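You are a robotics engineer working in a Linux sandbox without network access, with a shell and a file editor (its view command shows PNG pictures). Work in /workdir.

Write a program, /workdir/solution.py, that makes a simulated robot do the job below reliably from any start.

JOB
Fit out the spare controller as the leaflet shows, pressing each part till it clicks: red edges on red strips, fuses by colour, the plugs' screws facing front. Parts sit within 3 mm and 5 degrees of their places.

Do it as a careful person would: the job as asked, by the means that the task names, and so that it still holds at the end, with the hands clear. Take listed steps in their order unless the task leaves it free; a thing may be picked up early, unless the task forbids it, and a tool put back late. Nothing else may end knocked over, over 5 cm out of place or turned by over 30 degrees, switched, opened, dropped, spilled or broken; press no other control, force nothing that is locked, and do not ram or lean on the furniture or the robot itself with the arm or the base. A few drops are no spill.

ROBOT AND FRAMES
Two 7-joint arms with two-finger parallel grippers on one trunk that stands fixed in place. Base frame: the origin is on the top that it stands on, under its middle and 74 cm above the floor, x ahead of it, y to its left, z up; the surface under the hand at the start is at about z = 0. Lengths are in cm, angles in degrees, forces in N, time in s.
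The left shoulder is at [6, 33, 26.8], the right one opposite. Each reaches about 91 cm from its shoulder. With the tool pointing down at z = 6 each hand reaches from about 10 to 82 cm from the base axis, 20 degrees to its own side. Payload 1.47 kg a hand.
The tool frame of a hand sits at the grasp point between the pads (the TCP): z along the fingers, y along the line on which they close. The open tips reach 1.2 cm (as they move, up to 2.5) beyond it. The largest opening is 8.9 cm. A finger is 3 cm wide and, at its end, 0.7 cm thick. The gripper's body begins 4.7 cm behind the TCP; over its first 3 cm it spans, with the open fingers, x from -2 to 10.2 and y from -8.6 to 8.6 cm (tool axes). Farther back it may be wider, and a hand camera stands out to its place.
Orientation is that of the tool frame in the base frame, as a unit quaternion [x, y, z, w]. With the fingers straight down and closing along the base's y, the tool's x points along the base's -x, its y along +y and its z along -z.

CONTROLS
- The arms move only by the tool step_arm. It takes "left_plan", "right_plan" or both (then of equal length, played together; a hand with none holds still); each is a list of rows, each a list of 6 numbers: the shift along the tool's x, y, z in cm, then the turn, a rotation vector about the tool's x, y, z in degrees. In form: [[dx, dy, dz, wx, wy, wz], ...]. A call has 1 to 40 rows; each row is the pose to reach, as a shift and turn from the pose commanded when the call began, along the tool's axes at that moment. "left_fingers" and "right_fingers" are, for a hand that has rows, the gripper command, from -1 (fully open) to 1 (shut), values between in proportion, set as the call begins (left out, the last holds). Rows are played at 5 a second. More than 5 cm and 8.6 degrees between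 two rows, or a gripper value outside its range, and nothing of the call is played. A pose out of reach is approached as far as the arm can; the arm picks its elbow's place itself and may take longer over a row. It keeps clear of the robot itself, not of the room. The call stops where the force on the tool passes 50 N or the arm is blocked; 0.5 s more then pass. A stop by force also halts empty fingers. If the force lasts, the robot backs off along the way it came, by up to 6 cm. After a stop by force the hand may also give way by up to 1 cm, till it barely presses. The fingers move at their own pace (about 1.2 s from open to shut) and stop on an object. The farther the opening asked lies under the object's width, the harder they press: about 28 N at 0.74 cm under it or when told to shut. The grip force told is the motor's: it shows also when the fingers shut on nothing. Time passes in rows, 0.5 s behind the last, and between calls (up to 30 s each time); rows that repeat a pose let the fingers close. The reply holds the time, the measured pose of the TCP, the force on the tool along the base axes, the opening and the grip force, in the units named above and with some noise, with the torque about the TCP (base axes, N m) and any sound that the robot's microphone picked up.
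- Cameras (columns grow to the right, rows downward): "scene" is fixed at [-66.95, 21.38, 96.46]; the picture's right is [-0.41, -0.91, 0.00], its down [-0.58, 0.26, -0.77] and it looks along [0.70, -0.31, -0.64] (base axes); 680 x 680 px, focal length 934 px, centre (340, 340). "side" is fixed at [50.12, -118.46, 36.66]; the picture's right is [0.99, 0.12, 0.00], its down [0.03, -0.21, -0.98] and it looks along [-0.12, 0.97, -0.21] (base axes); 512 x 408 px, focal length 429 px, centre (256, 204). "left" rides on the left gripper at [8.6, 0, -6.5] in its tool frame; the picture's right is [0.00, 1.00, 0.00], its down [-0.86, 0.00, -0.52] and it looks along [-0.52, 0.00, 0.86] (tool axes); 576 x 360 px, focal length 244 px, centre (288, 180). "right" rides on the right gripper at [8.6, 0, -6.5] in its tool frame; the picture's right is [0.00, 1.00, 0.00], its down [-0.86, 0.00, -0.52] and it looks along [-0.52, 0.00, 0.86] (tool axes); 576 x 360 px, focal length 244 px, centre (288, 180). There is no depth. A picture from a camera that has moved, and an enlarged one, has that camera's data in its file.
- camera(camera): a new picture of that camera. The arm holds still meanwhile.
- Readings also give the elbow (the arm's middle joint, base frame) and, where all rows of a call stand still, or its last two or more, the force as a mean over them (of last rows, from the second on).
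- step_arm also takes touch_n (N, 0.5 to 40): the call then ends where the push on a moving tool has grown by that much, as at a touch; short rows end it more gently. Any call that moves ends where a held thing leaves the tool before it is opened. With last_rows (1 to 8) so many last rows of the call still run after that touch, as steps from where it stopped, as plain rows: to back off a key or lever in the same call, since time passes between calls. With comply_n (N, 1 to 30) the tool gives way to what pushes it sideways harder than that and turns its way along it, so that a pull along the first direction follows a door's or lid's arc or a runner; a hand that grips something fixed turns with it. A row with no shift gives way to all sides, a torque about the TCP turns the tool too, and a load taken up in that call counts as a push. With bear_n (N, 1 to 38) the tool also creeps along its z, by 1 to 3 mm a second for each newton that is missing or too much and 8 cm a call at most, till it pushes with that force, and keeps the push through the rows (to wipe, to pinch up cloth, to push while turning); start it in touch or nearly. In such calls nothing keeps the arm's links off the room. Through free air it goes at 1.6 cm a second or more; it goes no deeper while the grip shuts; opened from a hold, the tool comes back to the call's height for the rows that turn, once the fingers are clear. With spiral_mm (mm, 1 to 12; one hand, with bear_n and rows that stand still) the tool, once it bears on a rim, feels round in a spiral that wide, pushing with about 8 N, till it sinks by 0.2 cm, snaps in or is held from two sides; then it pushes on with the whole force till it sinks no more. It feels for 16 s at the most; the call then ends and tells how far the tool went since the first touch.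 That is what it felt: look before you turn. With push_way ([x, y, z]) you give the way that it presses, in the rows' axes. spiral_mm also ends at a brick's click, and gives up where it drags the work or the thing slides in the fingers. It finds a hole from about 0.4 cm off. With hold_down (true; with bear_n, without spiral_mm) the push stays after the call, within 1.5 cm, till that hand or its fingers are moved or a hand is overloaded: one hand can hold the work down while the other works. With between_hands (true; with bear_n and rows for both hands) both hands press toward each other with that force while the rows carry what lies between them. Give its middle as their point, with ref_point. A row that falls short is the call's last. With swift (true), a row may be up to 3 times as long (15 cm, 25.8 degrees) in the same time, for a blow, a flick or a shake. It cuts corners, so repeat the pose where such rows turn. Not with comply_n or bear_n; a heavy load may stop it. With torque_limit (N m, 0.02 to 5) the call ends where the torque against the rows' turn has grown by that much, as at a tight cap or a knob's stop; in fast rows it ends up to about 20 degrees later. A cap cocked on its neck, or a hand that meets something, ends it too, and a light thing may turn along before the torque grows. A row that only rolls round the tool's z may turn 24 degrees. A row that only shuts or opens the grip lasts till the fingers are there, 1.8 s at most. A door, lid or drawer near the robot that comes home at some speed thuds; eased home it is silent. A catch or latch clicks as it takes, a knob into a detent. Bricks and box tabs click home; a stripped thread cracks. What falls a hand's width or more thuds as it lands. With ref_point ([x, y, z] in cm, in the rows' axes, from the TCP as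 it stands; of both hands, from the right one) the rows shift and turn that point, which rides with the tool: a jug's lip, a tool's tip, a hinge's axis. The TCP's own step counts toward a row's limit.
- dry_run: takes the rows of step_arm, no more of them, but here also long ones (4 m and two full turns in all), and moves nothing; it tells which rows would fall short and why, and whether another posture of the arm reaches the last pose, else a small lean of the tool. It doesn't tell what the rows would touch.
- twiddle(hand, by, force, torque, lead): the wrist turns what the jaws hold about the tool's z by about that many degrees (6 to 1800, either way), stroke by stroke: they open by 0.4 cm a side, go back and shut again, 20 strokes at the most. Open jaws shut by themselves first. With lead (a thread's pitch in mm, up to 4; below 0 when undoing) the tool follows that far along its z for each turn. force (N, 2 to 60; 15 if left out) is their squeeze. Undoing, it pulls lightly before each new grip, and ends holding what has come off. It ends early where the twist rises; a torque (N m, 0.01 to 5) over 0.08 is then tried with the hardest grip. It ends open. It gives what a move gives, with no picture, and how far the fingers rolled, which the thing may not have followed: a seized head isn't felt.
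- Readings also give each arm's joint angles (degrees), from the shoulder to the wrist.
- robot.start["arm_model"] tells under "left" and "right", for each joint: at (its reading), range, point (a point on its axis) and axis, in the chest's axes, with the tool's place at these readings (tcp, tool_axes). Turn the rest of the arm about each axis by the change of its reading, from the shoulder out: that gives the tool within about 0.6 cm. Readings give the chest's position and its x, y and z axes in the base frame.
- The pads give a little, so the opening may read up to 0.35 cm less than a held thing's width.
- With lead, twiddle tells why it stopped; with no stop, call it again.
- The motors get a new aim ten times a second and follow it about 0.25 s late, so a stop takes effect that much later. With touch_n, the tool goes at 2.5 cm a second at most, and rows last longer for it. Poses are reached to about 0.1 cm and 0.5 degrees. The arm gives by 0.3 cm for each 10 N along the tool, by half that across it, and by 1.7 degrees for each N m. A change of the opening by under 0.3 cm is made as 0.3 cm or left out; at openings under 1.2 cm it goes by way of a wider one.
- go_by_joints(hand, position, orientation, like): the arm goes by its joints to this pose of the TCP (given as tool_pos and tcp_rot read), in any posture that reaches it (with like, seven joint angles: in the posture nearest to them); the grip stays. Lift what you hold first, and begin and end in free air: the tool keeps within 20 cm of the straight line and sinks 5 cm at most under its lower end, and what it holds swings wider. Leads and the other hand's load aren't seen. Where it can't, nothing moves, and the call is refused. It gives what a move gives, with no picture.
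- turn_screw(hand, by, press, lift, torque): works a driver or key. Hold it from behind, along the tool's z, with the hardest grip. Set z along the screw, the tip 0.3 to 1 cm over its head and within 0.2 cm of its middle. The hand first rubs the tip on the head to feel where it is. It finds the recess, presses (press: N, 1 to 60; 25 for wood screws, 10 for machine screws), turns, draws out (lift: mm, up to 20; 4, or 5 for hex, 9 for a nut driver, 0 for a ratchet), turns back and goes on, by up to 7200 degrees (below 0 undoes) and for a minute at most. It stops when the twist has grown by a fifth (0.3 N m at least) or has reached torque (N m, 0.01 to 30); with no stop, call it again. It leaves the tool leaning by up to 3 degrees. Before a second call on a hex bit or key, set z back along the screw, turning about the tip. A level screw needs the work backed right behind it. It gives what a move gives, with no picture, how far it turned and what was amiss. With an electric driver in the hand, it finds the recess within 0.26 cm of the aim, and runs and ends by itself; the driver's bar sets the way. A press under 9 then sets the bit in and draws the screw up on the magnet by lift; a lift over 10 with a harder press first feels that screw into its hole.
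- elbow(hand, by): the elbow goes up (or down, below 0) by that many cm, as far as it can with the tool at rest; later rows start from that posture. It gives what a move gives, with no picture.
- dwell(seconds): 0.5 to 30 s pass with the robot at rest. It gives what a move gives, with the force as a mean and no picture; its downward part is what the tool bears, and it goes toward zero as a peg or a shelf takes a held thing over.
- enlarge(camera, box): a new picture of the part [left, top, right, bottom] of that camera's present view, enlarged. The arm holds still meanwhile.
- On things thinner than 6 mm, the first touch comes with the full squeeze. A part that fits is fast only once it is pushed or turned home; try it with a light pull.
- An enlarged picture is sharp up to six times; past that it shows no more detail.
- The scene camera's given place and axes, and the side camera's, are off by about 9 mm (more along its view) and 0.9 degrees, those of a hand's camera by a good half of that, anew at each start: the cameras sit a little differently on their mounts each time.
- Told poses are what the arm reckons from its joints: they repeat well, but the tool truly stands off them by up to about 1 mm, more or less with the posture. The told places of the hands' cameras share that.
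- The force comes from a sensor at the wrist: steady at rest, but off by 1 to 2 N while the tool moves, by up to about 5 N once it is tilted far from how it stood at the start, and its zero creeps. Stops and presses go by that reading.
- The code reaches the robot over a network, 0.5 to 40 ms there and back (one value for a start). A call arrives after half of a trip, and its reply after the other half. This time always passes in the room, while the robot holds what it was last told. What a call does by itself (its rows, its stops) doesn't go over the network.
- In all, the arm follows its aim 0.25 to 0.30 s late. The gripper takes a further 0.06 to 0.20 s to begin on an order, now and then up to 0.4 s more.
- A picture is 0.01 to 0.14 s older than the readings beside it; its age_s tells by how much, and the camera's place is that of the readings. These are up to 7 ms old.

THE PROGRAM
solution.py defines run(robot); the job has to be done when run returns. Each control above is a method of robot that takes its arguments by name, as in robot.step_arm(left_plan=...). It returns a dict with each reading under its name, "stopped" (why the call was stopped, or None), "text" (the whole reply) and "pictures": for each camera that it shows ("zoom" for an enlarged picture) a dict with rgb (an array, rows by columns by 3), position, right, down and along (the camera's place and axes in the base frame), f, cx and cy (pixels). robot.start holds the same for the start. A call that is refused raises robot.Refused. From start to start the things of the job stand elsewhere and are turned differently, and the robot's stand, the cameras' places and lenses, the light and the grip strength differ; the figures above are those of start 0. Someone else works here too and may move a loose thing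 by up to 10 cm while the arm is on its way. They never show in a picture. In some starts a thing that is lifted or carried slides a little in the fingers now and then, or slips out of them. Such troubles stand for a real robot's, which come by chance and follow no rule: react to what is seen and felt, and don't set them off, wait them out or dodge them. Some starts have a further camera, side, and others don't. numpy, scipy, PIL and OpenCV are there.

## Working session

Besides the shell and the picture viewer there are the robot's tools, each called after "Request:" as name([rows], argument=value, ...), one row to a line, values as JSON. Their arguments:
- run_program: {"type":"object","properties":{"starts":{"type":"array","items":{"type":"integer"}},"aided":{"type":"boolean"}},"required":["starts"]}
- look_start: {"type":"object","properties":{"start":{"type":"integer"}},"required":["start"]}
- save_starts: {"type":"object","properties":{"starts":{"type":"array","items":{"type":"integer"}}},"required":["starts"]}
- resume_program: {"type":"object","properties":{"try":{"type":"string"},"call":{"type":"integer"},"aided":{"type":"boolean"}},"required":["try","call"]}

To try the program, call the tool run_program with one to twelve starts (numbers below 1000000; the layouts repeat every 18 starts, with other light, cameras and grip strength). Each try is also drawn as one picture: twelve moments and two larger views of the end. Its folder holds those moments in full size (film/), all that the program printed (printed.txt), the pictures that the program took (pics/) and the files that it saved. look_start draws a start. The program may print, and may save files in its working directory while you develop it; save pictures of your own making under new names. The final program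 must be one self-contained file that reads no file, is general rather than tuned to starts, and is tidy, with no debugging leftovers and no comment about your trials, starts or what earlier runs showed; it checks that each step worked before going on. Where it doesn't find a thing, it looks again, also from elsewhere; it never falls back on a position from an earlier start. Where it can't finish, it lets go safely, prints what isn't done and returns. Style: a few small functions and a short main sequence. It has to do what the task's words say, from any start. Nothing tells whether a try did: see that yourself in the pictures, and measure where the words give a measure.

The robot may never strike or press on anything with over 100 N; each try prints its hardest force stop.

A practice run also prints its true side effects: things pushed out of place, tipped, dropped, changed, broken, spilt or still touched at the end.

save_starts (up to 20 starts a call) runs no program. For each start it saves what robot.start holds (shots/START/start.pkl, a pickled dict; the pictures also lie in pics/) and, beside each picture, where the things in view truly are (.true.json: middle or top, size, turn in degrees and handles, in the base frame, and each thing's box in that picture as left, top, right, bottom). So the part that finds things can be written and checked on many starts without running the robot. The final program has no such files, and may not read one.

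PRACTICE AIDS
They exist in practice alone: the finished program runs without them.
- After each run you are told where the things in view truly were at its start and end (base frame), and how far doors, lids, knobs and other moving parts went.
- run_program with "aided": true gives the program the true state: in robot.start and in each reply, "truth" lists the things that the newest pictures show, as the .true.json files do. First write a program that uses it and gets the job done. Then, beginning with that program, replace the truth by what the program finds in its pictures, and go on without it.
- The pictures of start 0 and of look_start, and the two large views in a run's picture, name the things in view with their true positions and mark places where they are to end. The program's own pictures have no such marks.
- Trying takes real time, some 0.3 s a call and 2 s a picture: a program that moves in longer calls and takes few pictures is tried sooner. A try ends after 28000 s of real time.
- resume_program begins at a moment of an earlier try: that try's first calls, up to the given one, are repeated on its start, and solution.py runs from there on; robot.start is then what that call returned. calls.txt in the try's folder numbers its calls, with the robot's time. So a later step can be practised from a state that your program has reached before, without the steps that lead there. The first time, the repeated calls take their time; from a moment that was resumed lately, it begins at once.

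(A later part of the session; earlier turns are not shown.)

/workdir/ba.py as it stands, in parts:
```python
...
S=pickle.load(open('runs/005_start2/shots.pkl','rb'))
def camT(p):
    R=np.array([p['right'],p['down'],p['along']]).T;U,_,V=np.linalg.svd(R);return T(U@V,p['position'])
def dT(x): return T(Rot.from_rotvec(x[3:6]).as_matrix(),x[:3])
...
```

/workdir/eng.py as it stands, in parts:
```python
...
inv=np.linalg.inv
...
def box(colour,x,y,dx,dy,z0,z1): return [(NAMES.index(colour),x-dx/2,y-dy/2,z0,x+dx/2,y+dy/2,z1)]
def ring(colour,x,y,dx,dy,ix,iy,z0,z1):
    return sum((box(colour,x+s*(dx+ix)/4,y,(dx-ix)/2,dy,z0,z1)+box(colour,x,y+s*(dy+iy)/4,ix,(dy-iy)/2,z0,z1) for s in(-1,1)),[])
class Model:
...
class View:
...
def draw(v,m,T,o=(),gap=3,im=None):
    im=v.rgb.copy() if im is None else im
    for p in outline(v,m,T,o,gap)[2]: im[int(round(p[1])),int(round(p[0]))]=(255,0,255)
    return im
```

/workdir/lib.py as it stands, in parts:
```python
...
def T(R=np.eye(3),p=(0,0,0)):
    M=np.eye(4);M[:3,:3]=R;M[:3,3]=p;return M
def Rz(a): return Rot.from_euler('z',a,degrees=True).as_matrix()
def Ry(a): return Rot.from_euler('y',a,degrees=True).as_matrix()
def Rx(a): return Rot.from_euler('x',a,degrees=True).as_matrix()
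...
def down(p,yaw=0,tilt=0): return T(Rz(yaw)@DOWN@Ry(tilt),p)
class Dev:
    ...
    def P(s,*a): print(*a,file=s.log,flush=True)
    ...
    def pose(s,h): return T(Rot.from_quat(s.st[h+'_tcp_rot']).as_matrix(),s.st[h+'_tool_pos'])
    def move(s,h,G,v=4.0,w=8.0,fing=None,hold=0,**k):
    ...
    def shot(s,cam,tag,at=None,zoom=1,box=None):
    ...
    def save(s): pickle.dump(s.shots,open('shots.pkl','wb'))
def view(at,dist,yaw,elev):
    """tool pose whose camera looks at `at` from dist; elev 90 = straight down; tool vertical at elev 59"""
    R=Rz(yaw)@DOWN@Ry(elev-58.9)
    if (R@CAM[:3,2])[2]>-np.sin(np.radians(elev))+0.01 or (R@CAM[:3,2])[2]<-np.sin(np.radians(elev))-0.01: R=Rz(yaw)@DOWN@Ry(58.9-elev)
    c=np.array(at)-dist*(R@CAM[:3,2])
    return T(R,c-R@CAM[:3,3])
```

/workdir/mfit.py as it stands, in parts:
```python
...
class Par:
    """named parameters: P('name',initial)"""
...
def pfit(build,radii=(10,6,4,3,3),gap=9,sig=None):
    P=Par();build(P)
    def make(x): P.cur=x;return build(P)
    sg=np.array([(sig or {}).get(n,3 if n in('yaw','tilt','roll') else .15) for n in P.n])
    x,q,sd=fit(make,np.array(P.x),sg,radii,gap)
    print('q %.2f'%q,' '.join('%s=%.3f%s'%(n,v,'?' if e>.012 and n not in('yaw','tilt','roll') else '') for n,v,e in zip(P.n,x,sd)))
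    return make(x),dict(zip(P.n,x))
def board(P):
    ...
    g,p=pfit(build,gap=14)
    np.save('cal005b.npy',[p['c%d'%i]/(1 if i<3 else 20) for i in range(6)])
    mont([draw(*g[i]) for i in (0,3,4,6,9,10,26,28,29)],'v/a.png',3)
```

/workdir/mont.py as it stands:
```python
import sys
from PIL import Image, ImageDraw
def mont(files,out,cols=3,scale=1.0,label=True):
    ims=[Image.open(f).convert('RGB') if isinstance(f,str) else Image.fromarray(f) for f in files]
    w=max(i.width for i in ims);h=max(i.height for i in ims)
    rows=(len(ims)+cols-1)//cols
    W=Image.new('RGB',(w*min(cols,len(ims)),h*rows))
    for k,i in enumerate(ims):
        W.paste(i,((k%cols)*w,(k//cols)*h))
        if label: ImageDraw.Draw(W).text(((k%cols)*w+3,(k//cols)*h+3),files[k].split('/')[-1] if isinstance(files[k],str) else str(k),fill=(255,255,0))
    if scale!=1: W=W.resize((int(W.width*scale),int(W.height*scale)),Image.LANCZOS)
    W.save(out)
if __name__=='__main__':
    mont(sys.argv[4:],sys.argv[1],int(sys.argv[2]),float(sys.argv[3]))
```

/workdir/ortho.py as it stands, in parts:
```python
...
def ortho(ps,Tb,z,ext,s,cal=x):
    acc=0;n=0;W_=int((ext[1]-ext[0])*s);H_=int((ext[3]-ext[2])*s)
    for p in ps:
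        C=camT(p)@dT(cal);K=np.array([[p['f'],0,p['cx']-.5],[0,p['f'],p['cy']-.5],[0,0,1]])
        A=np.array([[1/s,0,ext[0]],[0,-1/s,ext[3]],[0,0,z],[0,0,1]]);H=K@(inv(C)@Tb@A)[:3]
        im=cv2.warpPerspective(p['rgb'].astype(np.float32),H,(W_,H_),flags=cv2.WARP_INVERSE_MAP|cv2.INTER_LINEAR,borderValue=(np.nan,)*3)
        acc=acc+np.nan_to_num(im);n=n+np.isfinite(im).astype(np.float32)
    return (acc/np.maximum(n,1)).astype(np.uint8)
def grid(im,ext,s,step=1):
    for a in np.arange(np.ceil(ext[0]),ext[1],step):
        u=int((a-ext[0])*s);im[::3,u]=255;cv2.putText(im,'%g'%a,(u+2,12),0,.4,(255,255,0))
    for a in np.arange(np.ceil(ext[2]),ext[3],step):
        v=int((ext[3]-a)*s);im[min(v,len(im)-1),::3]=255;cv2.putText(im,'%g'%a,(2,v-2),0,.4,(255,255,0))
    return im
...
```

View /workdir/v/a.png

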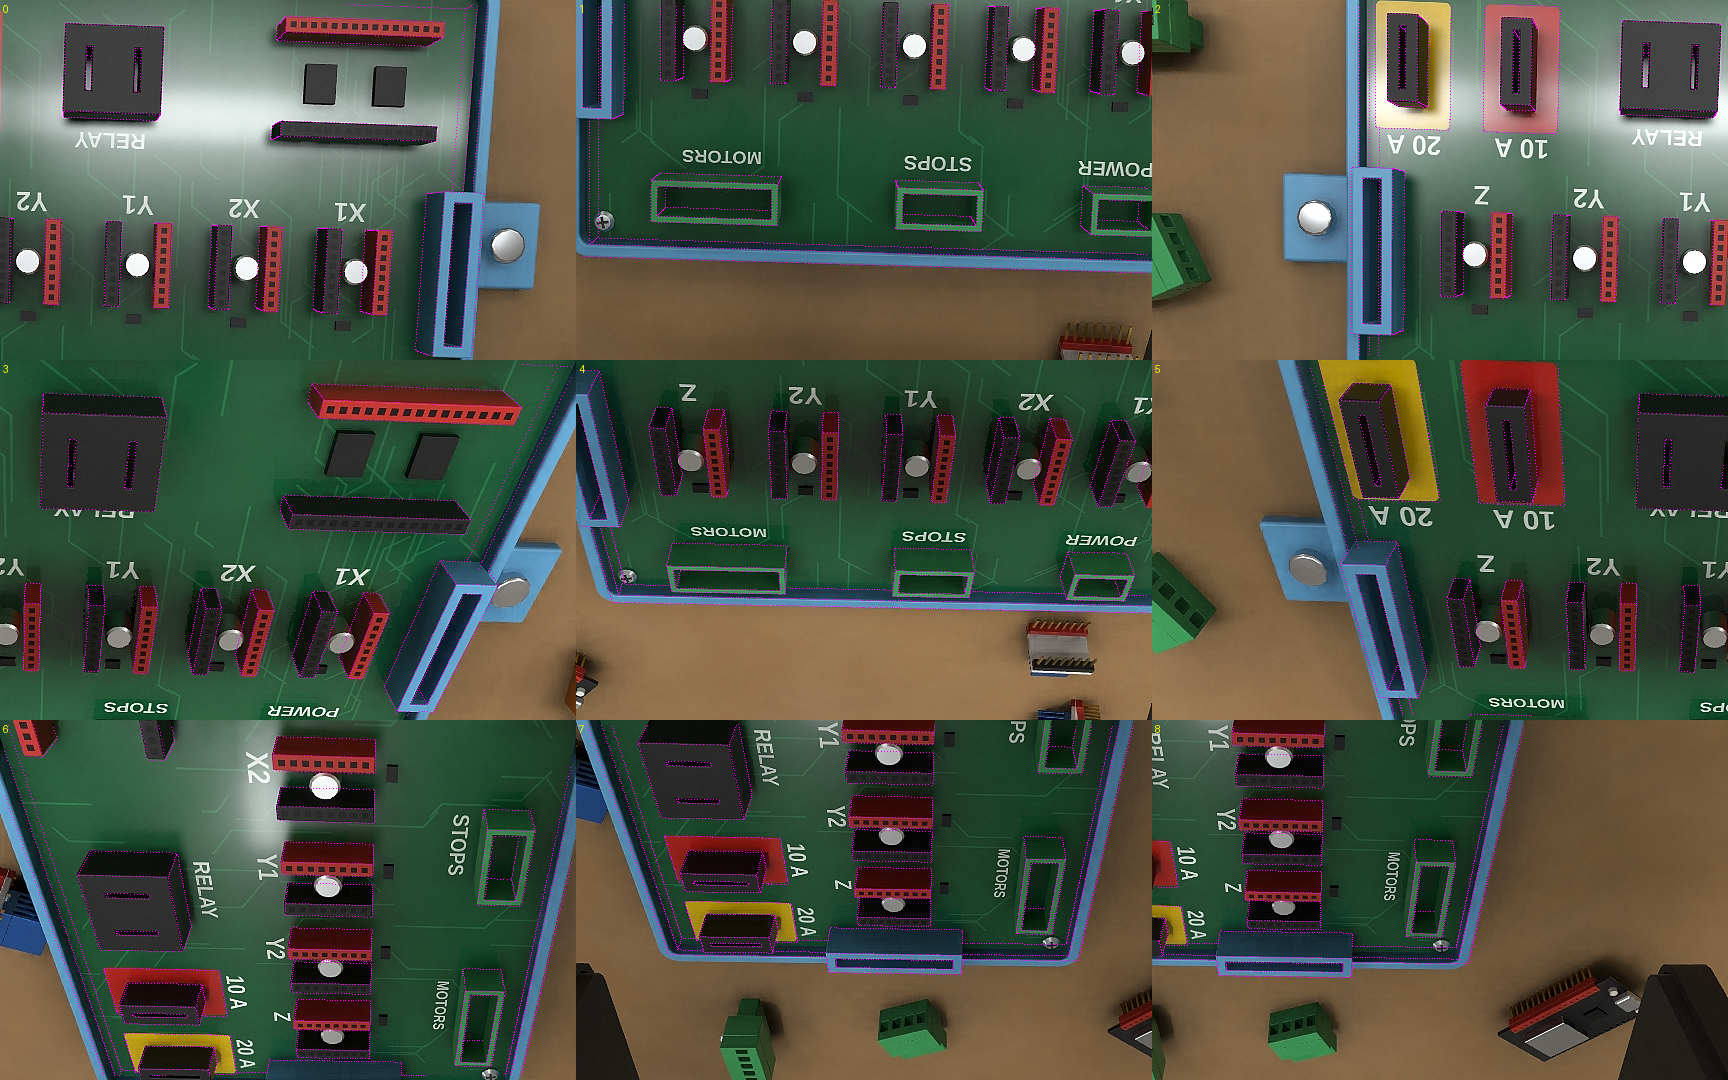

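```bash
cd /workdir; cat > mfit2.py <<'E'
from mfit import *
cal=dT(np.load('cal005b.npy'))
def drv(P):
    z1=P('z1',.6);z2=P('z2',.85);z3=P('z3',1.0);r=P('r',.62);L=P('L',2.03);w=P('w',.26);W=P('W',1.53)
    b=box('red',-W/2+w/2,0,w,L,z1,z3)+box('black',W/2-w/2,0,w,L,z1,z2)+box('white',w/2,0,W-w,L,z2,z3)
    b+=box('blue',P('hx',0),P('hy',0),P('hw',1.1),P('hl',1.25),z3,P('zt',2.25))
    for s in(-1,1):
        for i in range(8): b+=box('gold',s*r,(i-3.5)*P('pp',.254),P('pw',.064),P('pw'),0,z1)
    return Model(b)
def relay(P):
    b=box('orange',0,0,P('W',2.3),P('D',1.8),P('z1',.8),P('zt',3.2))
    for s in(-1,1):
        for t in(-1,1): b+=box('gold',s*P('r',.58),t*P('by',.3),P('bt',.08),P('bw',.4),0,P('z1'))
    return Model(b)
def cpu(P):
    z1=P('z1',.6);z2=P('z2',.85);z3=P('z3',1.0);r=P('r',1.22);x=P('px',0)
    b=box('black',x,0,P('L',5.0),P('W',2.85),z2,z3)+box('red',0,-P('ry',1.27),P('rl',3.85),P('rw',.32),z1,z3+.01)+box('black',0,r,P('rl'),.26,z1,z2)
    b+=box('metal',P('sx',.95),0,P('sl',1.8),P('sw',1.6),z3,P('zs',1.3))+box('metal',P('ux',-2.3),0,P('ul',.6),P('uw',.85),z3,P('zu',1.3))
    for s in(-1,1):
        for i in range(15): b+=box('gold',(i-7)*P('pp',.254),s*r,.064,.064,0,z1)
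    return Model(b)
def plug(n):
  def f(P):
    L=P('L',n*.5);b=box('green',0,P('by',0),L,P('D',1.2),P('z1',.8),P('zt',2.1))+box('green',0,0,P('nl',n*.5-.2),P('nd',.66),0,P('z1'))
    for i in range(n):
        x=(i-(n-1)/2)*.5
        b+=box('metal',x,P('by')-P('D')/2-.05,P('sd',.3),.1,P('sz',1.3)-P('sd')/2,P('sz')+P('sd')/2)+box('black',x,P('hy',.1),P('hw',.32),P('hd',.38),2,P('zt')+.003)
    return Model(b)
  return f
def fuse(c):
  def f(P):
    b=box(c,0,0,P('t',.4),P('w',1.8),P('z1',.65),P('z2',1.7))+box(c,0,0,P('ct',.5),P('cw',1.9),P('z2'),P('zt',1.88))
    for s in(-1,1): b+=box('metal',0,s*P('by',.465),.07,P('bw',.52),0,P('z1'))
    return Model(b)
  return f
def fan(P): return Model(box('black',0,0,P('W',4),P('W'),0,P('zt',1.5)))
def bridge(P):
    z=P('z1',3.5);z2=P('z2',3.8);W=P('W',4.6);L=P('L',16.6);b=[]
    for s in(-1,1):
        b+=box('white',s*P('lx',7.8),0,P('lt',.3),P('lw',3.4),0,z)
        b+=box('white',s*(L/2+P('w1',7.2))/2,0,L/2-P('w1'),W,z,z2)+box('white',0,s*(W+P('ww',3))/4,L,(W-P('ww'))/2,z,z2)+box('white',s*(P('w0',2.9)+1.8)/2,0,P('w0')-1.8,W,z,z2)
    b+=ring('white',0,0,P('R',4.7),P('R'),P('Ri',4.15),P('Ri'),z2,P('zt',4.3))
    return Model(b)
out=[]
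for tag,f,c,yaw,R0,zc in [('drv',drv,(28.8,-2.8,.7),222,Ry(-105),1.13),('relay',relay,(17.6,-.8,.9),-29,Rx(-90),1.6),('cpu',cpu,(43.1,-14.9,.65),-86,np.eye(3),.65),
   ('med',plug(4),(37.2,-23.2,.7),-110,Rx(90),1.05),('large',plug(6),(32.9,-27.7,1.05),-43,np.eye(3),1.05),('small',plug(3),(48.1,-23.5,1.05),-66,np.eye(3),1.05),
   ('red',fuse('red'),(52.3,-44.4,.22),108,Ry(-87),.95),('yel',fuse('yellow'),(56,-29.9,1.45),-41,np.eye(3),.95),('fan',fan,(29,-42.8,.75),-40,np.eye(3),.75),('bridge',bridge,(67.1,-16.7,2.15),118,np.eye(3),2.15)]:
    if len(sys.argv)>1 and tag not in sys.argv: continue
    V=[View(p,camT(p)@cal) for p in S if p['tag']==tag]
    def build(P,fixed=False):
        m=f(Par() if fixed else P)
        B=T(Rz(P('yaw',yaw))@R0@Ry(P('tilt',0))@Rx(P('roll',0)),(P('X',c[0]),P('Y',c[1]),P('Z',c[2])))@T(p=(0,0,-zc))
        return [(v,m,T(p=(P('u%d'%i),P('v%d'%i),0))@inv(v.pose)@B,()) for i,v in enumerate(V)]
    sig={k+str(i):.02 for k in 'uv' for i in range(9)}
    import io,contextlib
    with contextlib.redirect_stdout(io.StringIO()): g,p=pfit(lambda P:build(P,True),(20,14,8,5),sig=sig)
    def b2(P):
        for k,v in p.items(): P(k,v)
        return build(P)
    with contextlib.redirect_stdout(io.StringIO()) as o: g,p=pfit(b2,(12,10,8,5,4,3),gap=5,sig=sig)
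    import re;print(tag,re.sub(r' [uv]\d=\S+','',o.getvalue()))
    out+=[draw(*x)[:,108:468] if tag!='bridge' else draw(*x)[:,108:468] for x in g[:2]]
mont(out,'v/a.png',5)
E
time python3 mfit2.py
```

```text
drv q 0.92 yaw=222.487 tilt=0.183 roll=0.017 X=28.834 Y=-2.817 Z=0.702? z1=0.562 z2=0.800 z3=0.963 r=0.613 L=1.962 w=0.277 W=1.510 hx=0.001 hy=-0.000 hw=0.846 hl=1.256 zt=2.216 pp=0.246 pw=0.070

relay q 0.35 yaw=-29.251 tilt=0.251 roll=-4.075 X=17.604 Y=-0.852? Z=0.890? W=2.206 D=1.610? z1=0.822 zt=3.057? r=0.507 by=0.349? bt=0.002? bw=0.561?

cpu q 0.88 yaw=-85.941 tilt=0.057 roll=-0.400 X=43.088? Y=-15.024? Z=0.630? z1=0.635? z2=0.876? z3=0.997? r=1.201? px=0.002 L=4.825 W=2.763 ry=1.229 rl=3.726? rw=0.338 sx=0.870 sl=1.748 sw=1.546 zs=1.293? ux=-2.180 ul=0.666? uw=0.843? zu=1.238? pp=0.249

med q 0.86 yaw=-110.211 tilt=-0.211 roll=0.254 X=37.124 Y=-23.302 Z=0.666? L=1.955 by=0.001 D=1.224 z1=0.763 zt=2.018 nl=1.798 nd=0.612? sd=0.285? sz=1.300? hy=0.139? hw=0.334 hd=0.365?

large q 0.67 yaw=-42.975 tilt=0.031 roll=0.160 X=32.940 Y=-27.788 Z=1.134? L=2.925 by=-0.001 D=1.254 z1=0.782? zt=1.994 nl=2.752? nd=0.645? sd=0.237? sz=1.175? hy=0.096 hw=0.288 hd=0.387

small q 0.77 yaw=-65.500 tilt=0.045 roll=0.005 X=48.073 Y=-23.516 Z=1.145? L=1.460 by=-0.004 D=1.249 z1=0.770 zt=1.988 nl=1.288 nd=0.651 sd=0.268? sz=1.134? hy=0.097 hw=0.304 hd=0.390

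red q 0.84 yaw=108.088 tilt=0.427 roll=-0.316 X=52.319 Y=-44.518 Z=0.242? t=0.344 w=1.717 z1=0.634 z2=1.648 ct=0.473? cw=1.812 zt=1.820 by=0.444 bw=0.498

yel q 0.83 yaw=-41.335 tilt=0.135 roll=0.079 X=55.957? Y=-29.994? Z=1.442? t=0.361 w=1.713? z1=0.683? z2=1.700? ct=0.492 cw=1.814? zt=1.829? by=0.465? bw=0.520?

fan q 0.82 yaw=-39.901 tilt=0.099 roll=0.148 X=29.022? Y=-42.867? Z=0.810? W=3.858 zt=1.403?

bridge q 0.73 yaw=118.044 tilt=0.087 roll=-0.809 X=67.156? Y=-16.799? Z=2.119? z1=3.478? z2=3.755? W=4.734? L=16.272? lx=7.940? lt=0.361? lw=3.417? w1=7.130? ww=3.025? w0=3.058? R=4.582? Ri=4.547? zt=4.279?

real	0m7.416s
user	0m9.861s
sys	0m0.210s
```

View /workdir/v/a.png

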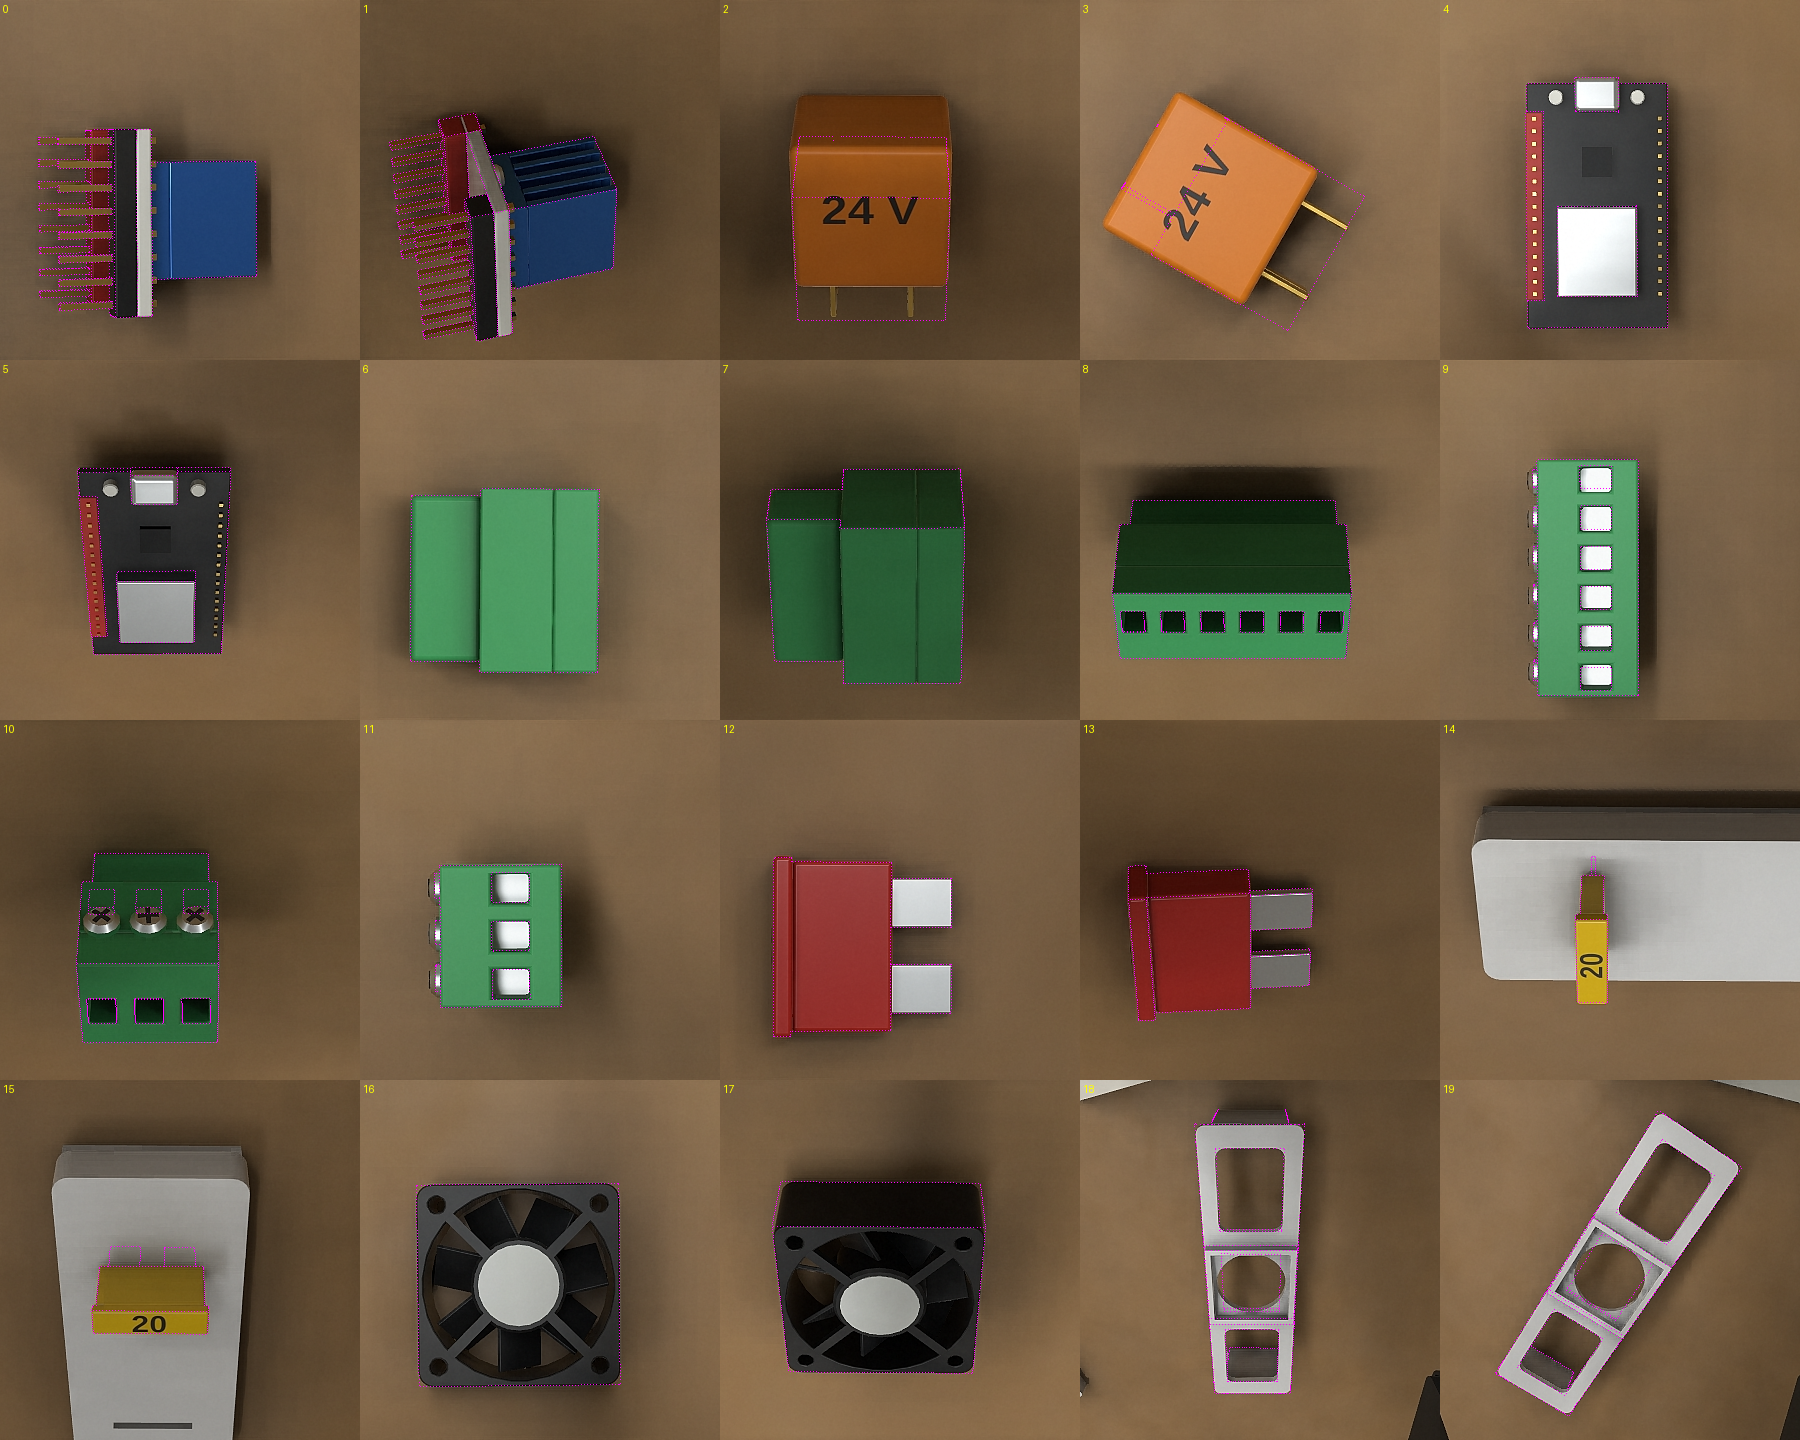

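```bash
cd /workdir; cat > mfit3.py <<'E'
from mfit import *
import re,io,contextlib
txt="zb=1.264 zs=2.054 pcbx=16.044 pcby=11.969 tx=16.752 ty=12.737 tix=16.264 tiy=12.086 zt=1.611 dx0=-0.001 dp=2.717 dr=0.615 dy=0.658 sw=0.372 sl=2.080 cx=-5.229 cy=-3.991 cr=1.231 cl=3.812 cw=0.358 zc=2.076 px0=-5.430 py=4.729 pl=0.003 pw=1.055 pil=-0.298 piw=0.757 zp=2.109 px1=-0.779 px2=4.847 rx=0.779 rs=0.586 ry=-3.993 rw=2.041 rsw=0.130 rsl=1.018 zr=2.203 bx=7.862 by=0.661 bw=0.974 bl=4.051 biw=0.433 bil=3.531 zbr=2.198 fx0=4.459 fy=-3.994 fw=0.723 fl=2.023 fsw=0.142 fsl=1.477 zf=2.108 fpx0=4.470 fpy=-3.994 fpw=1.874 fpl=3.130 fx1=7.170 fpx1=7.181"
p0={k:float(v)*1.0305 if k[0]!='z' else 1+(float(v)-1)*1.03 for k,v in re.findall(r'(\w+)=(\S+)',txt)};p0['dp']=2.8;p0['dx0']=0
c0=np.load('cal005b.npy');c0[2]-=.57;V=[View(p,camT(p)) for p in S[:42] if p['tag']=='boardz']
def build(P):
    for k,v in p0.items():P(k,v)
    m=board(P);cal=dT([P('c%d'%i,c0[i]*(1 if i<3 else 20))/(1 if i<3 else 20) for i in range(6)])
    B=T(Rz(P('yaw',-45)),(P('X',25.954+.0),P('Y',-13.76),0))
    e=[T(p=(P('u%d'%i),P('v%d'%i),P('w%d'%i))) for i in range(6)]
    return [(v,m,inv(v.pose@cal)@e[i//6]@B,()) for i,v in enumerate(V)]
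sig={k+str(i):.03 for k in 'uvw' for i in range(9)};sig.update(dp=1e-4,dx0=1e-4)
g,p=pfit(build,(16,10,6,4,3,3),gap=12,sig=sig)
np.save('cal005b.npy',[p['c%d'%i]/(1 if i<3 else 20) for i in range(6)])
E
python3 mfit3.py; sed -i "s/(17.6,-.8,.9),-29,Rx(-90)/(17.6,-.8,.9),151,Rx(-90)/; s/P('sz',1.3)/P('sz',1.5)/; s/P('hw',1.1)/P('hw',.88)/; s/P('lx',7.8)/P('lx',8.1)/;s/P('R',4.7)/P('R',4.8)/;s/P('Ri',4.15)/P('Ri',4.1)/;s/P('W',4.6)/P('W',4.8)/;s/P('w1',7.2)/P('w1',7.3)/;s/P('w0',2.9)/P('w0',3.1)/" mfit2.py; python3 mfit2.py | grep .
```

```text
q 0.88 zb=1.278? zs=2.102? pcbx=16.636? pcby=12.601 tx=17.982 ty=13.390 tix=16.832? tiy=12.705 zt=1.628? dx0=0.000 dp=2.800 dr=0.634 dy=0.806 sw=0.377 sl=2.146 cx=-5.394 cy=-3.992 cr=1.270 cl=3.924? cw=0.368 zc=2.107? px0=-5.597 py=5.001 pl=0.074 pw=1.091 pil=-0.237 piw=0.779 zp=2.149? px1=-0.801 px2=4.996 rx=0.802 rs=0.603 ry=-3.993 rw=2.103 rsw=0.138 rsl=1.043? zr=2.250? bx=8.097 by=0.804 bw=0.994 bl=4.181 biw=0.445 bil=3.639? zbr=2.249? fx0=4.597 fy=-3.993 fw=0.746 fl=2.088 fsw=0.145 fsl=1.508? zf=2.146? fpx0=4.606 fpy=-3.996 fpw=1.934 fpl=3.231 fx1=7.393 fpx1=7.403 c0=0.332? c1=-0.336? c2=0.335? c3=0.130 c4=0.113? c5=0.032? yaw=-45.010 X=25.794? Y=-13.851? u0=-0.005? v0=0.000? w0=0.004? u1=0.007? v1=0.004? w1=-0.001? u2=-0.001? v2=-0.005? w2=0.001? u3=0.010? v3=0.014? w3=-0.011? u4=-0.015? v4=-0.012? w4=-0.020? u5=-0.002? v5=-0.005? w5=0.029?
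drv q 0.92 yaw=222.358 tilt=0.209 roll=0.129 X=28.790 Y=-2.844 Z=0.794? z1=0.580 z2=0.826 z3=0.994 r=0.633 L=2.024 w=0.286 W=1.560 hx=0.000 hy=0.000 hw=0.871 hl=1.297 zt=2.288 pp=0.254 pw=0.072
relay q 0.78 yaw=150.702 tilt=0.298 roll=1.052 X=17.619? Y=-0.838? Z=0.904? W=2.267 D=1.661? z1=0.832 zt=3.191 r=0.600 by=0.301 bt=0.059 bw=0.356?
cpu q 0.88 yaw=-85.960 tilt=0.066 roll=-0.434 X=43.081? Y=-15.029? Z=0.654? z1=0.644? z2=0.893? z3=1.019? r=1.248? px=0.002 L=4.980 W=2.852 ry=1.269 rl=3.844? rw=0.349 sx=0.898 sl=1.804 sw=1.596 zs=1.325? ux=-2.250 ul=0.688? uw=0.868? zu=1.268? pp=0.257
med q 0.91 yaw=-110.223 tilt=-0.223 roll=0.219 X=37.146 Y=-23.305 Z=0.722? L=2.020 by=0.001 D=1.266 z1=0.789 zt=2.086 nl=1.858 nd=0.633? sd=0.300? sz=1.500? hy=0.146? hw=0.330 hd=0.375?
large q 0.80 yaw=-42.962 tilt=-0.003 roll=0.280 X=32.938 Y=-27.789 Z=1.190? L=3.023 by=0.007 D=1.292 z1=0.781? zt=2.038 nl=2.840? nd=0.707? sd=0.274 sz=1.427? hy=0.106 hw=0.319 hd=0.401
small q 0.84 yaw=-65.461 tilt=0.069 roll=0.178 X=48.070 Y=-23.515 Z=1.174? L=1.511 by=0.003 D=1.289 z1=0.774? zt=2.033 nl=1.335 nd=0.712 sd=0.263 sz=1.418? hy=0.105 hw=0.316 hd=0.401
red q 0.83 yaw=108.229 tilt=0.430 roll=-0.481 X=52.312 Y=-44.482 Z=0.276? t=0.355 w=1.781 z1=0.656 z2=1.708 ct=0.490? cw=1.879 zt=1.887 by=0.460 bw=0.517
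yel q 0.83 yaw=-41.374 tilt=0.186 roll=0.043 X=55.958? Y=-29.998? Z=1.478? t=0.373? w=1.773? z1=0.662? z2=1.716? ct=0.509 cw=1.877? zt=1.849? by=0.465? bw=0.520?
fan q 0.82 yaw=-39.924 tilt=0.142 roll=0.190 X=29.027? Y=-42.874? Z=0.792? W=3.990 zt=1.451?
bridge q 0.76 yaw=118.020 tilt=0.032 roll=-0.639 X=67.140? Y=-16.794? Z=2.181? z1=3.491? z2=3.781? W=4.846? L=16.642? lx=8.123? lt=0.386? lw=3.493? w1=7.295? ww=3.096? w0=3.131? R=4.685? Ri=4.075? zt=4.303?
```

```bash
cd /workdir; cat > solution.py <<'E'
import sys; sys.path.insert(0,'/workdir')
from lib import *
def run(robot):
    d=Dev(robot)
    try:
        d.move('left',down([25,30,30],-60))
        d.move('right',down([30,-10,14],0),fing=0.5)
        d.move('left',view([30,-10,22],36,-90,12),hold=2)
        d.shot('left','a',[30,-10,22],1.6);d.shot('left','a',[30,-10,14],5)
        d.move('right',down([30,-10,14],-90),hold=2)
        d.shot('left','a',[30,-10,22],1.6);d.shot('left','a',[30,-10,14],5)
        d.move('right',down([30,-10,14],-90),hold=6,fing=-1)
        d.shot('left','a',[30,-10,22],1.6)
        d.move('left',view([0,0,10],40,-130,30),hold=2); d.shot('left','p')
        d.move('right',down([35,-20,30],30))
        d.move('left',view([0,0,10],32,-150,60),hold=2); d.shot('left','p')
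        d.P(d.st['text'])
    finally: d.save()
E
```

```text
(no output)
```

Request:
run_program(starts=[1], aided=true)

```text
start 1: the program ran to its end; ended at 14 s after 15 calls; force stops 0; side effects: none; picture: runs/006_start1/film.png
truly, at the start (base frame, cm): stepper driver middle [46.1, -13.1, 0.7], turned -71.0 degrees; stepper driver middle [45.3, 15.1, 0.7], turned -48.0 degrees; stepper driver middle [36.6, 12.2, 0.7], turned -99.0 degrees; stepper driver middle [17.3, -12.1, 0.7], turned -55.0 degrees; stepper driver middle [35.2, 7.0, 0.7], turned -11.0 degrees; processor board middle [24.3, 9.2, 0.7], turned -134.0 degrees; relay middle [39.7, -16.8, 0.9], turned -10.0 degrees; red fuse middle [38.5, -57.3, 0.2], turned 4.0 degrees; yellow fuse middle [25.5, -38.9, 0.2], turned -42.0 degrees; small terminal plug middle [33.0, -33.5, 0.7], turned -148.0 degrees; medium terminal plug middle [27.9, -26.4, 0.7], turned 28.0 degrees; large terminal plug middle [23.2, -29.0, 1.1], turned -90.0 degrees; fan bridge middle [40.2, -31.3, 2.2], turned -85.0 degrees; fan middle [22.1, -48.5, 0.8], turned 104.0 degrees; controller leaflet middle [60.8, -8.0, 13.3], turned -95.0 degrees; fuse holder middle [30.5, -44.5, 0.6], turned -90.0 degrees
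truly, at the end (base frame, cm): stepper driver middle [46.1, -13.1, 0.7], turned -71.0 degrees; stepper driver middle [45.3, 15.1, 0.7], turned -48.0 degrees; stepper driver middle [36.6, 12.2, 0.7], turned -99.0 degrees; stepper driver middle [17.3, -12.1, 0.7], turned -55.0 degrees; stepper driver middle [35.2, 7.0, 0.7], turned -11.0 degrees; processor board middle [24.3, 9.2, 0.7], turned -134.0 degrees; relay middle [39.7, -16.8, 0.9], turned -10.0 degrees; red fuse middle [38.5, -57.3, 0.2], turned 4.0 degrees; yellow fuse middle [25.5, -38.9, 0.2], turned -42.0 degrees; small terminal plug middle [33.0, -33.5, 0.7], turned -148.0 degrees; medium terminal plug middle [27.9, -26.4, 0.7], turned 28.0 degrees; large terminal plug middle [23.2, -29.0, 1.1], turned -90.0 degrees; fan bridge middle [40.2, -31.3, 2.2], turned -85.0 degrees; fan middle [22.1, -48.5, 0.8], turned 104.0 degrees; controller leaflet middle [60.8, -8.0, 13.3], turned -95.0 degrees; fuse holder middle [30.5, -44.5, 0.6], turned -90.0 degrees
```

```bash
cd /workdir; grep -E "short|STOP" runs/006*/dbg.txt | cut -c1-200; cat > t.py <<'E'
from ortho import *
from mont import mont
S=pickle.load(open('runs/006_start1/shots.pkl','rb'))
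out=[]
for i,p in enumerate(S[:5]):
    r=p['read'];H=T(Rot.from_quat(r['right_tcp_rot']).as_matrix(),r['right_tool_pos'])
    A=np.array([[1,0,0],[0,0,1],[0,-1,0]]) if i<2 else np.array([[0,0,1],[1,0,0],[0,-1,0]])
    ext,s=((-12,13,-4,26),22) if i in(0,2,4) else ((-5,5,-4,8),55)
    out.append(grid(ortho([p],H@T(A),0,ext,s,np.zeros(6)),ext,s,2 if s<30 else 1))
mont([out[0],out[2],out[4],out[1],out[3]],'v/a.png',3)
E
python3 t.py
```

```text
short 3.8022490840346084 0, -0.001]
short 13.432096926124395 [0.01, 1.0, 0.0, 0.0]
short 4.173945304501016 .001, 0.0]
left hand out of reach, approached as far as the arm can: row 9 (row 9: joint 1, 7 at its end (1 is at the shoulder); short by 1.6 cm and 5.0 degrees)
```

View /workdir/v/a.png

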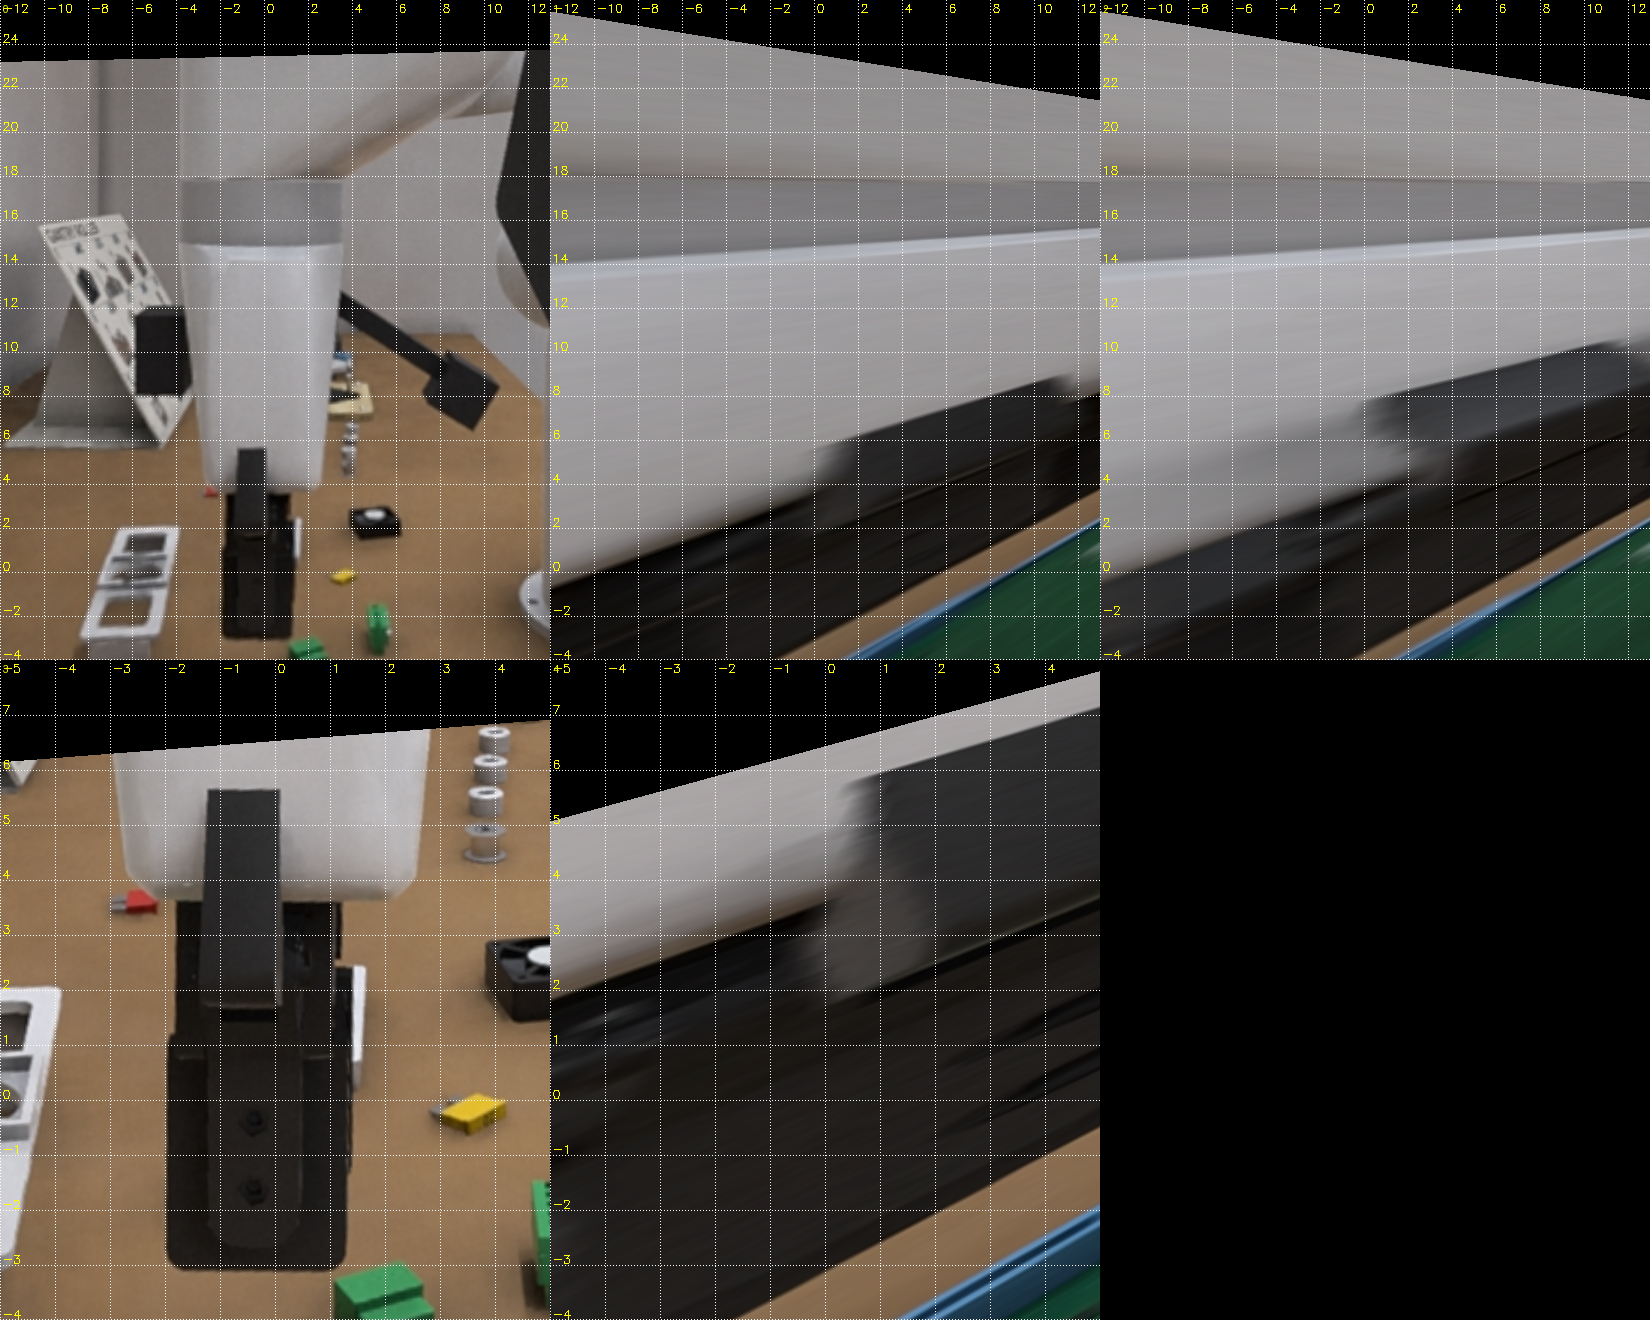

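```bash
cd /workdir; cat runs/006*/dbg.txt | grep -vE "wrist|finger_f|chest|opening" | cut -c1-260 | head -30; cat runs/006*/calls.txt | tr '\n' ';'; python3 -c "
import pickle
for p in pickle.load(open('runs/006_start1/shots.pkl','rb')): r=p['read'];print(r['right_tool_pos'],r['right_tcp_rot'],r['right_joint angles'],r['left_tool_pos'],r['left_tcp_rot'])"
```

```text
short 3.8022490840346084 0, -0.001]
right_joint angles: [-36.3, -68.2, 69.5, 146.2, 61.2, 82.7, 175.4]
right_elbow: [-12.4, -13.3, 39.42]
left joints allow a turn about the tool's z of: [0.0, -360.0]
short 13.432096926124395 [0.01, 1.0, 0.0, 0.0]
right_joint angles: [-37.8, -71.5, 69.5, 146.0, 63.0, 85.6, 175.1]
right_elbow: [-12.5, -12.49, 37.8]
left joints allow a turn about the tool's z of: [0.0, -360.0]
short 4.173945304501016 .001, 0.0]
right_joint angles: [-45.6, -54.3, 45.4, 131.3, 35.3, 92.4, 137.0]
right_elbow: [-6.5, -14.9, 46.91]
left joints allow a turn about the tool's z of: [0.0, -360.0]
time: 14.1
left_tool_pos: [9.89, 6.17, 31.01]
left_tcp_rot: [0.936, 0.35, -0.029, 0.036]
left_joint angles: [175.4, -87.3, -37.1, 135.4, -48.7, 117.5, -175.2]
left_elbow: [35.2, 32.2, 32.41]
left hand out of reach, approached as far as the arm can: row 9 (row 9: joint 1, 7 at its end (1 is at the shoulder); short by 1.6 cm and 5.0 degrees)
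right_tool_pos: [35.02, -20.06, 30.02]
right_tcp_rot: [-0.256, 0.967, -0.001, 0.0]
right_joint angles: [-45.6, -54.3, 45.4, 131.3, 35.3, 92.4, 137.0]
right_elbow: [-6.5, -14.9, 46.91]
left joints allow a turn about the tool's z of: [0.0, -360.0]
1 2.7 s step_arm;2 5.6 s step_arm;3 7.4 s step_arm;4 7.4 s enlarge;5 7.4 s enlarge;6 8.2 s step_arm;7 8.2 s enlarge;8 8.2 s enlarge;9 9.5 s step_arm;10 9.5 s enlarge;11 10.2 s step_arm;12 10.2 s camera;13 11.8 s step_arm;14 14.1 s step_arm;15 14.1 s camera;[29.98, -9.98, 14.02] [0.001, 1.0, 0.0, -0.001] [-36.3, -68.2, 69.5, 146.2, 61.2, 82.7, 175.4] [28.77, 18.16, 31.1] [0.624, 0.72, -0.218, 0.214]
[29.98, -9.98, 14.02] [0.001, 1.0, 0.0, -0.001] [-36.3, -68.2, 69.5, 146.2, 61.2, 82.7, 175.4] [28.77, 18.16, 31.1] [0.624, 0.72, -0.218, 0.214]
[29.98, -9.99, 14.02] [0.01, 1.0, 0.0, 0.0] [-37.7, -71.6, 69.5, 146.0, 63.0, 85.7, 175.1] [28.75, 18.21, 31.09] [0.623, 0.72, -0.216, 0.214]
[29.98, -9.99, 14.02] [0.01, 1.0, 0.0, 0.0] [-37.7, -71.6, 69.5, 146.0, 63.0, 85.7, 175.1] [28.75, 18.21, 31.09] [0.623, 0.72, -0.216, 0.214]
[29.99, -9.99, 14.01] [0.01, 1.0, 0.0, 0.0] [-37.8, -71.5, 69.5, 146.0, 63.0, 85.6, 175.1] [28.76, 18.21, 31.09] [0.623, 0.72, -0.216, 0.214]
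[29.99, -9.99, 14.01] [0.01, 1.0, 0.0, 0.0] [-37.8, -71.5, 69.5, 146.0, 63.0, 85.6, 175.1] [28.57, 18.16, 31.07] [0.629, 0.715, -0.218, 0.212]
[35.02, -20.06, 30.02] [-0.256, 0.967, -0.001, 0.0] [-45.6, -54.3, 45.4, 131.3, 35.3, 92.4, 137.0] [9.89, 6.17, 31.01] [0.936, 0.35, -0.029, 0.036]
```

```bash
cd /workdir; cat > t.py <<'E'
import pickle,numpy as np,cv2
from mont import mont
def proj(p,P):
    d=np.array(P,float)-p['position'];z=d@p['along'];return np.stack([d@p['right']/z*p['f']+p['cx'],d@p['down']/z*p['f']+p['cy']],-1)
out=[]
for s in (15,17,0,14,6,3):
    p=pickle.load(open(f'shots/{s}/start.pkl','rb'))['pictures']['scene'];im=cv2.resize(p['rgb'],None,fx=1.5,fy=1.5)
    def pl(P,c=(255,0,255)): cv2.polylines(im,[(proj(p,P)*1.5).astype(np.int32)],True,c)
    a=np.linspace(0,6.28,30)
    for z in(0,4.5): pl(np.c_[4.5*np.cos(a),4.5*np.sin(a),a*0+z])
    for z in(9,11): pl([[-11,-2.5,z],[7,-2.5,z],[7,2.5,z],[-11,2.5,z]],(0,255,0))
    pl([[0,0,0],[0,0,60]],(255,255,0))
    for z in(20,30,40,50): pl(np.c_[2*np.cos(a),2*np.sin(a),a*0+z],(255,255,0))
    c=(proj(p,[0,0,16])*1.5).astype(int);x=np.clip(c[0]-200,0,620);y=np.clip(c[1]-260,0,500)
    out.append(im[y:y+520,x:x+400])
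mont(out,'v/a.png',3)
E
python3 t.py
```

```text
(no output)
```

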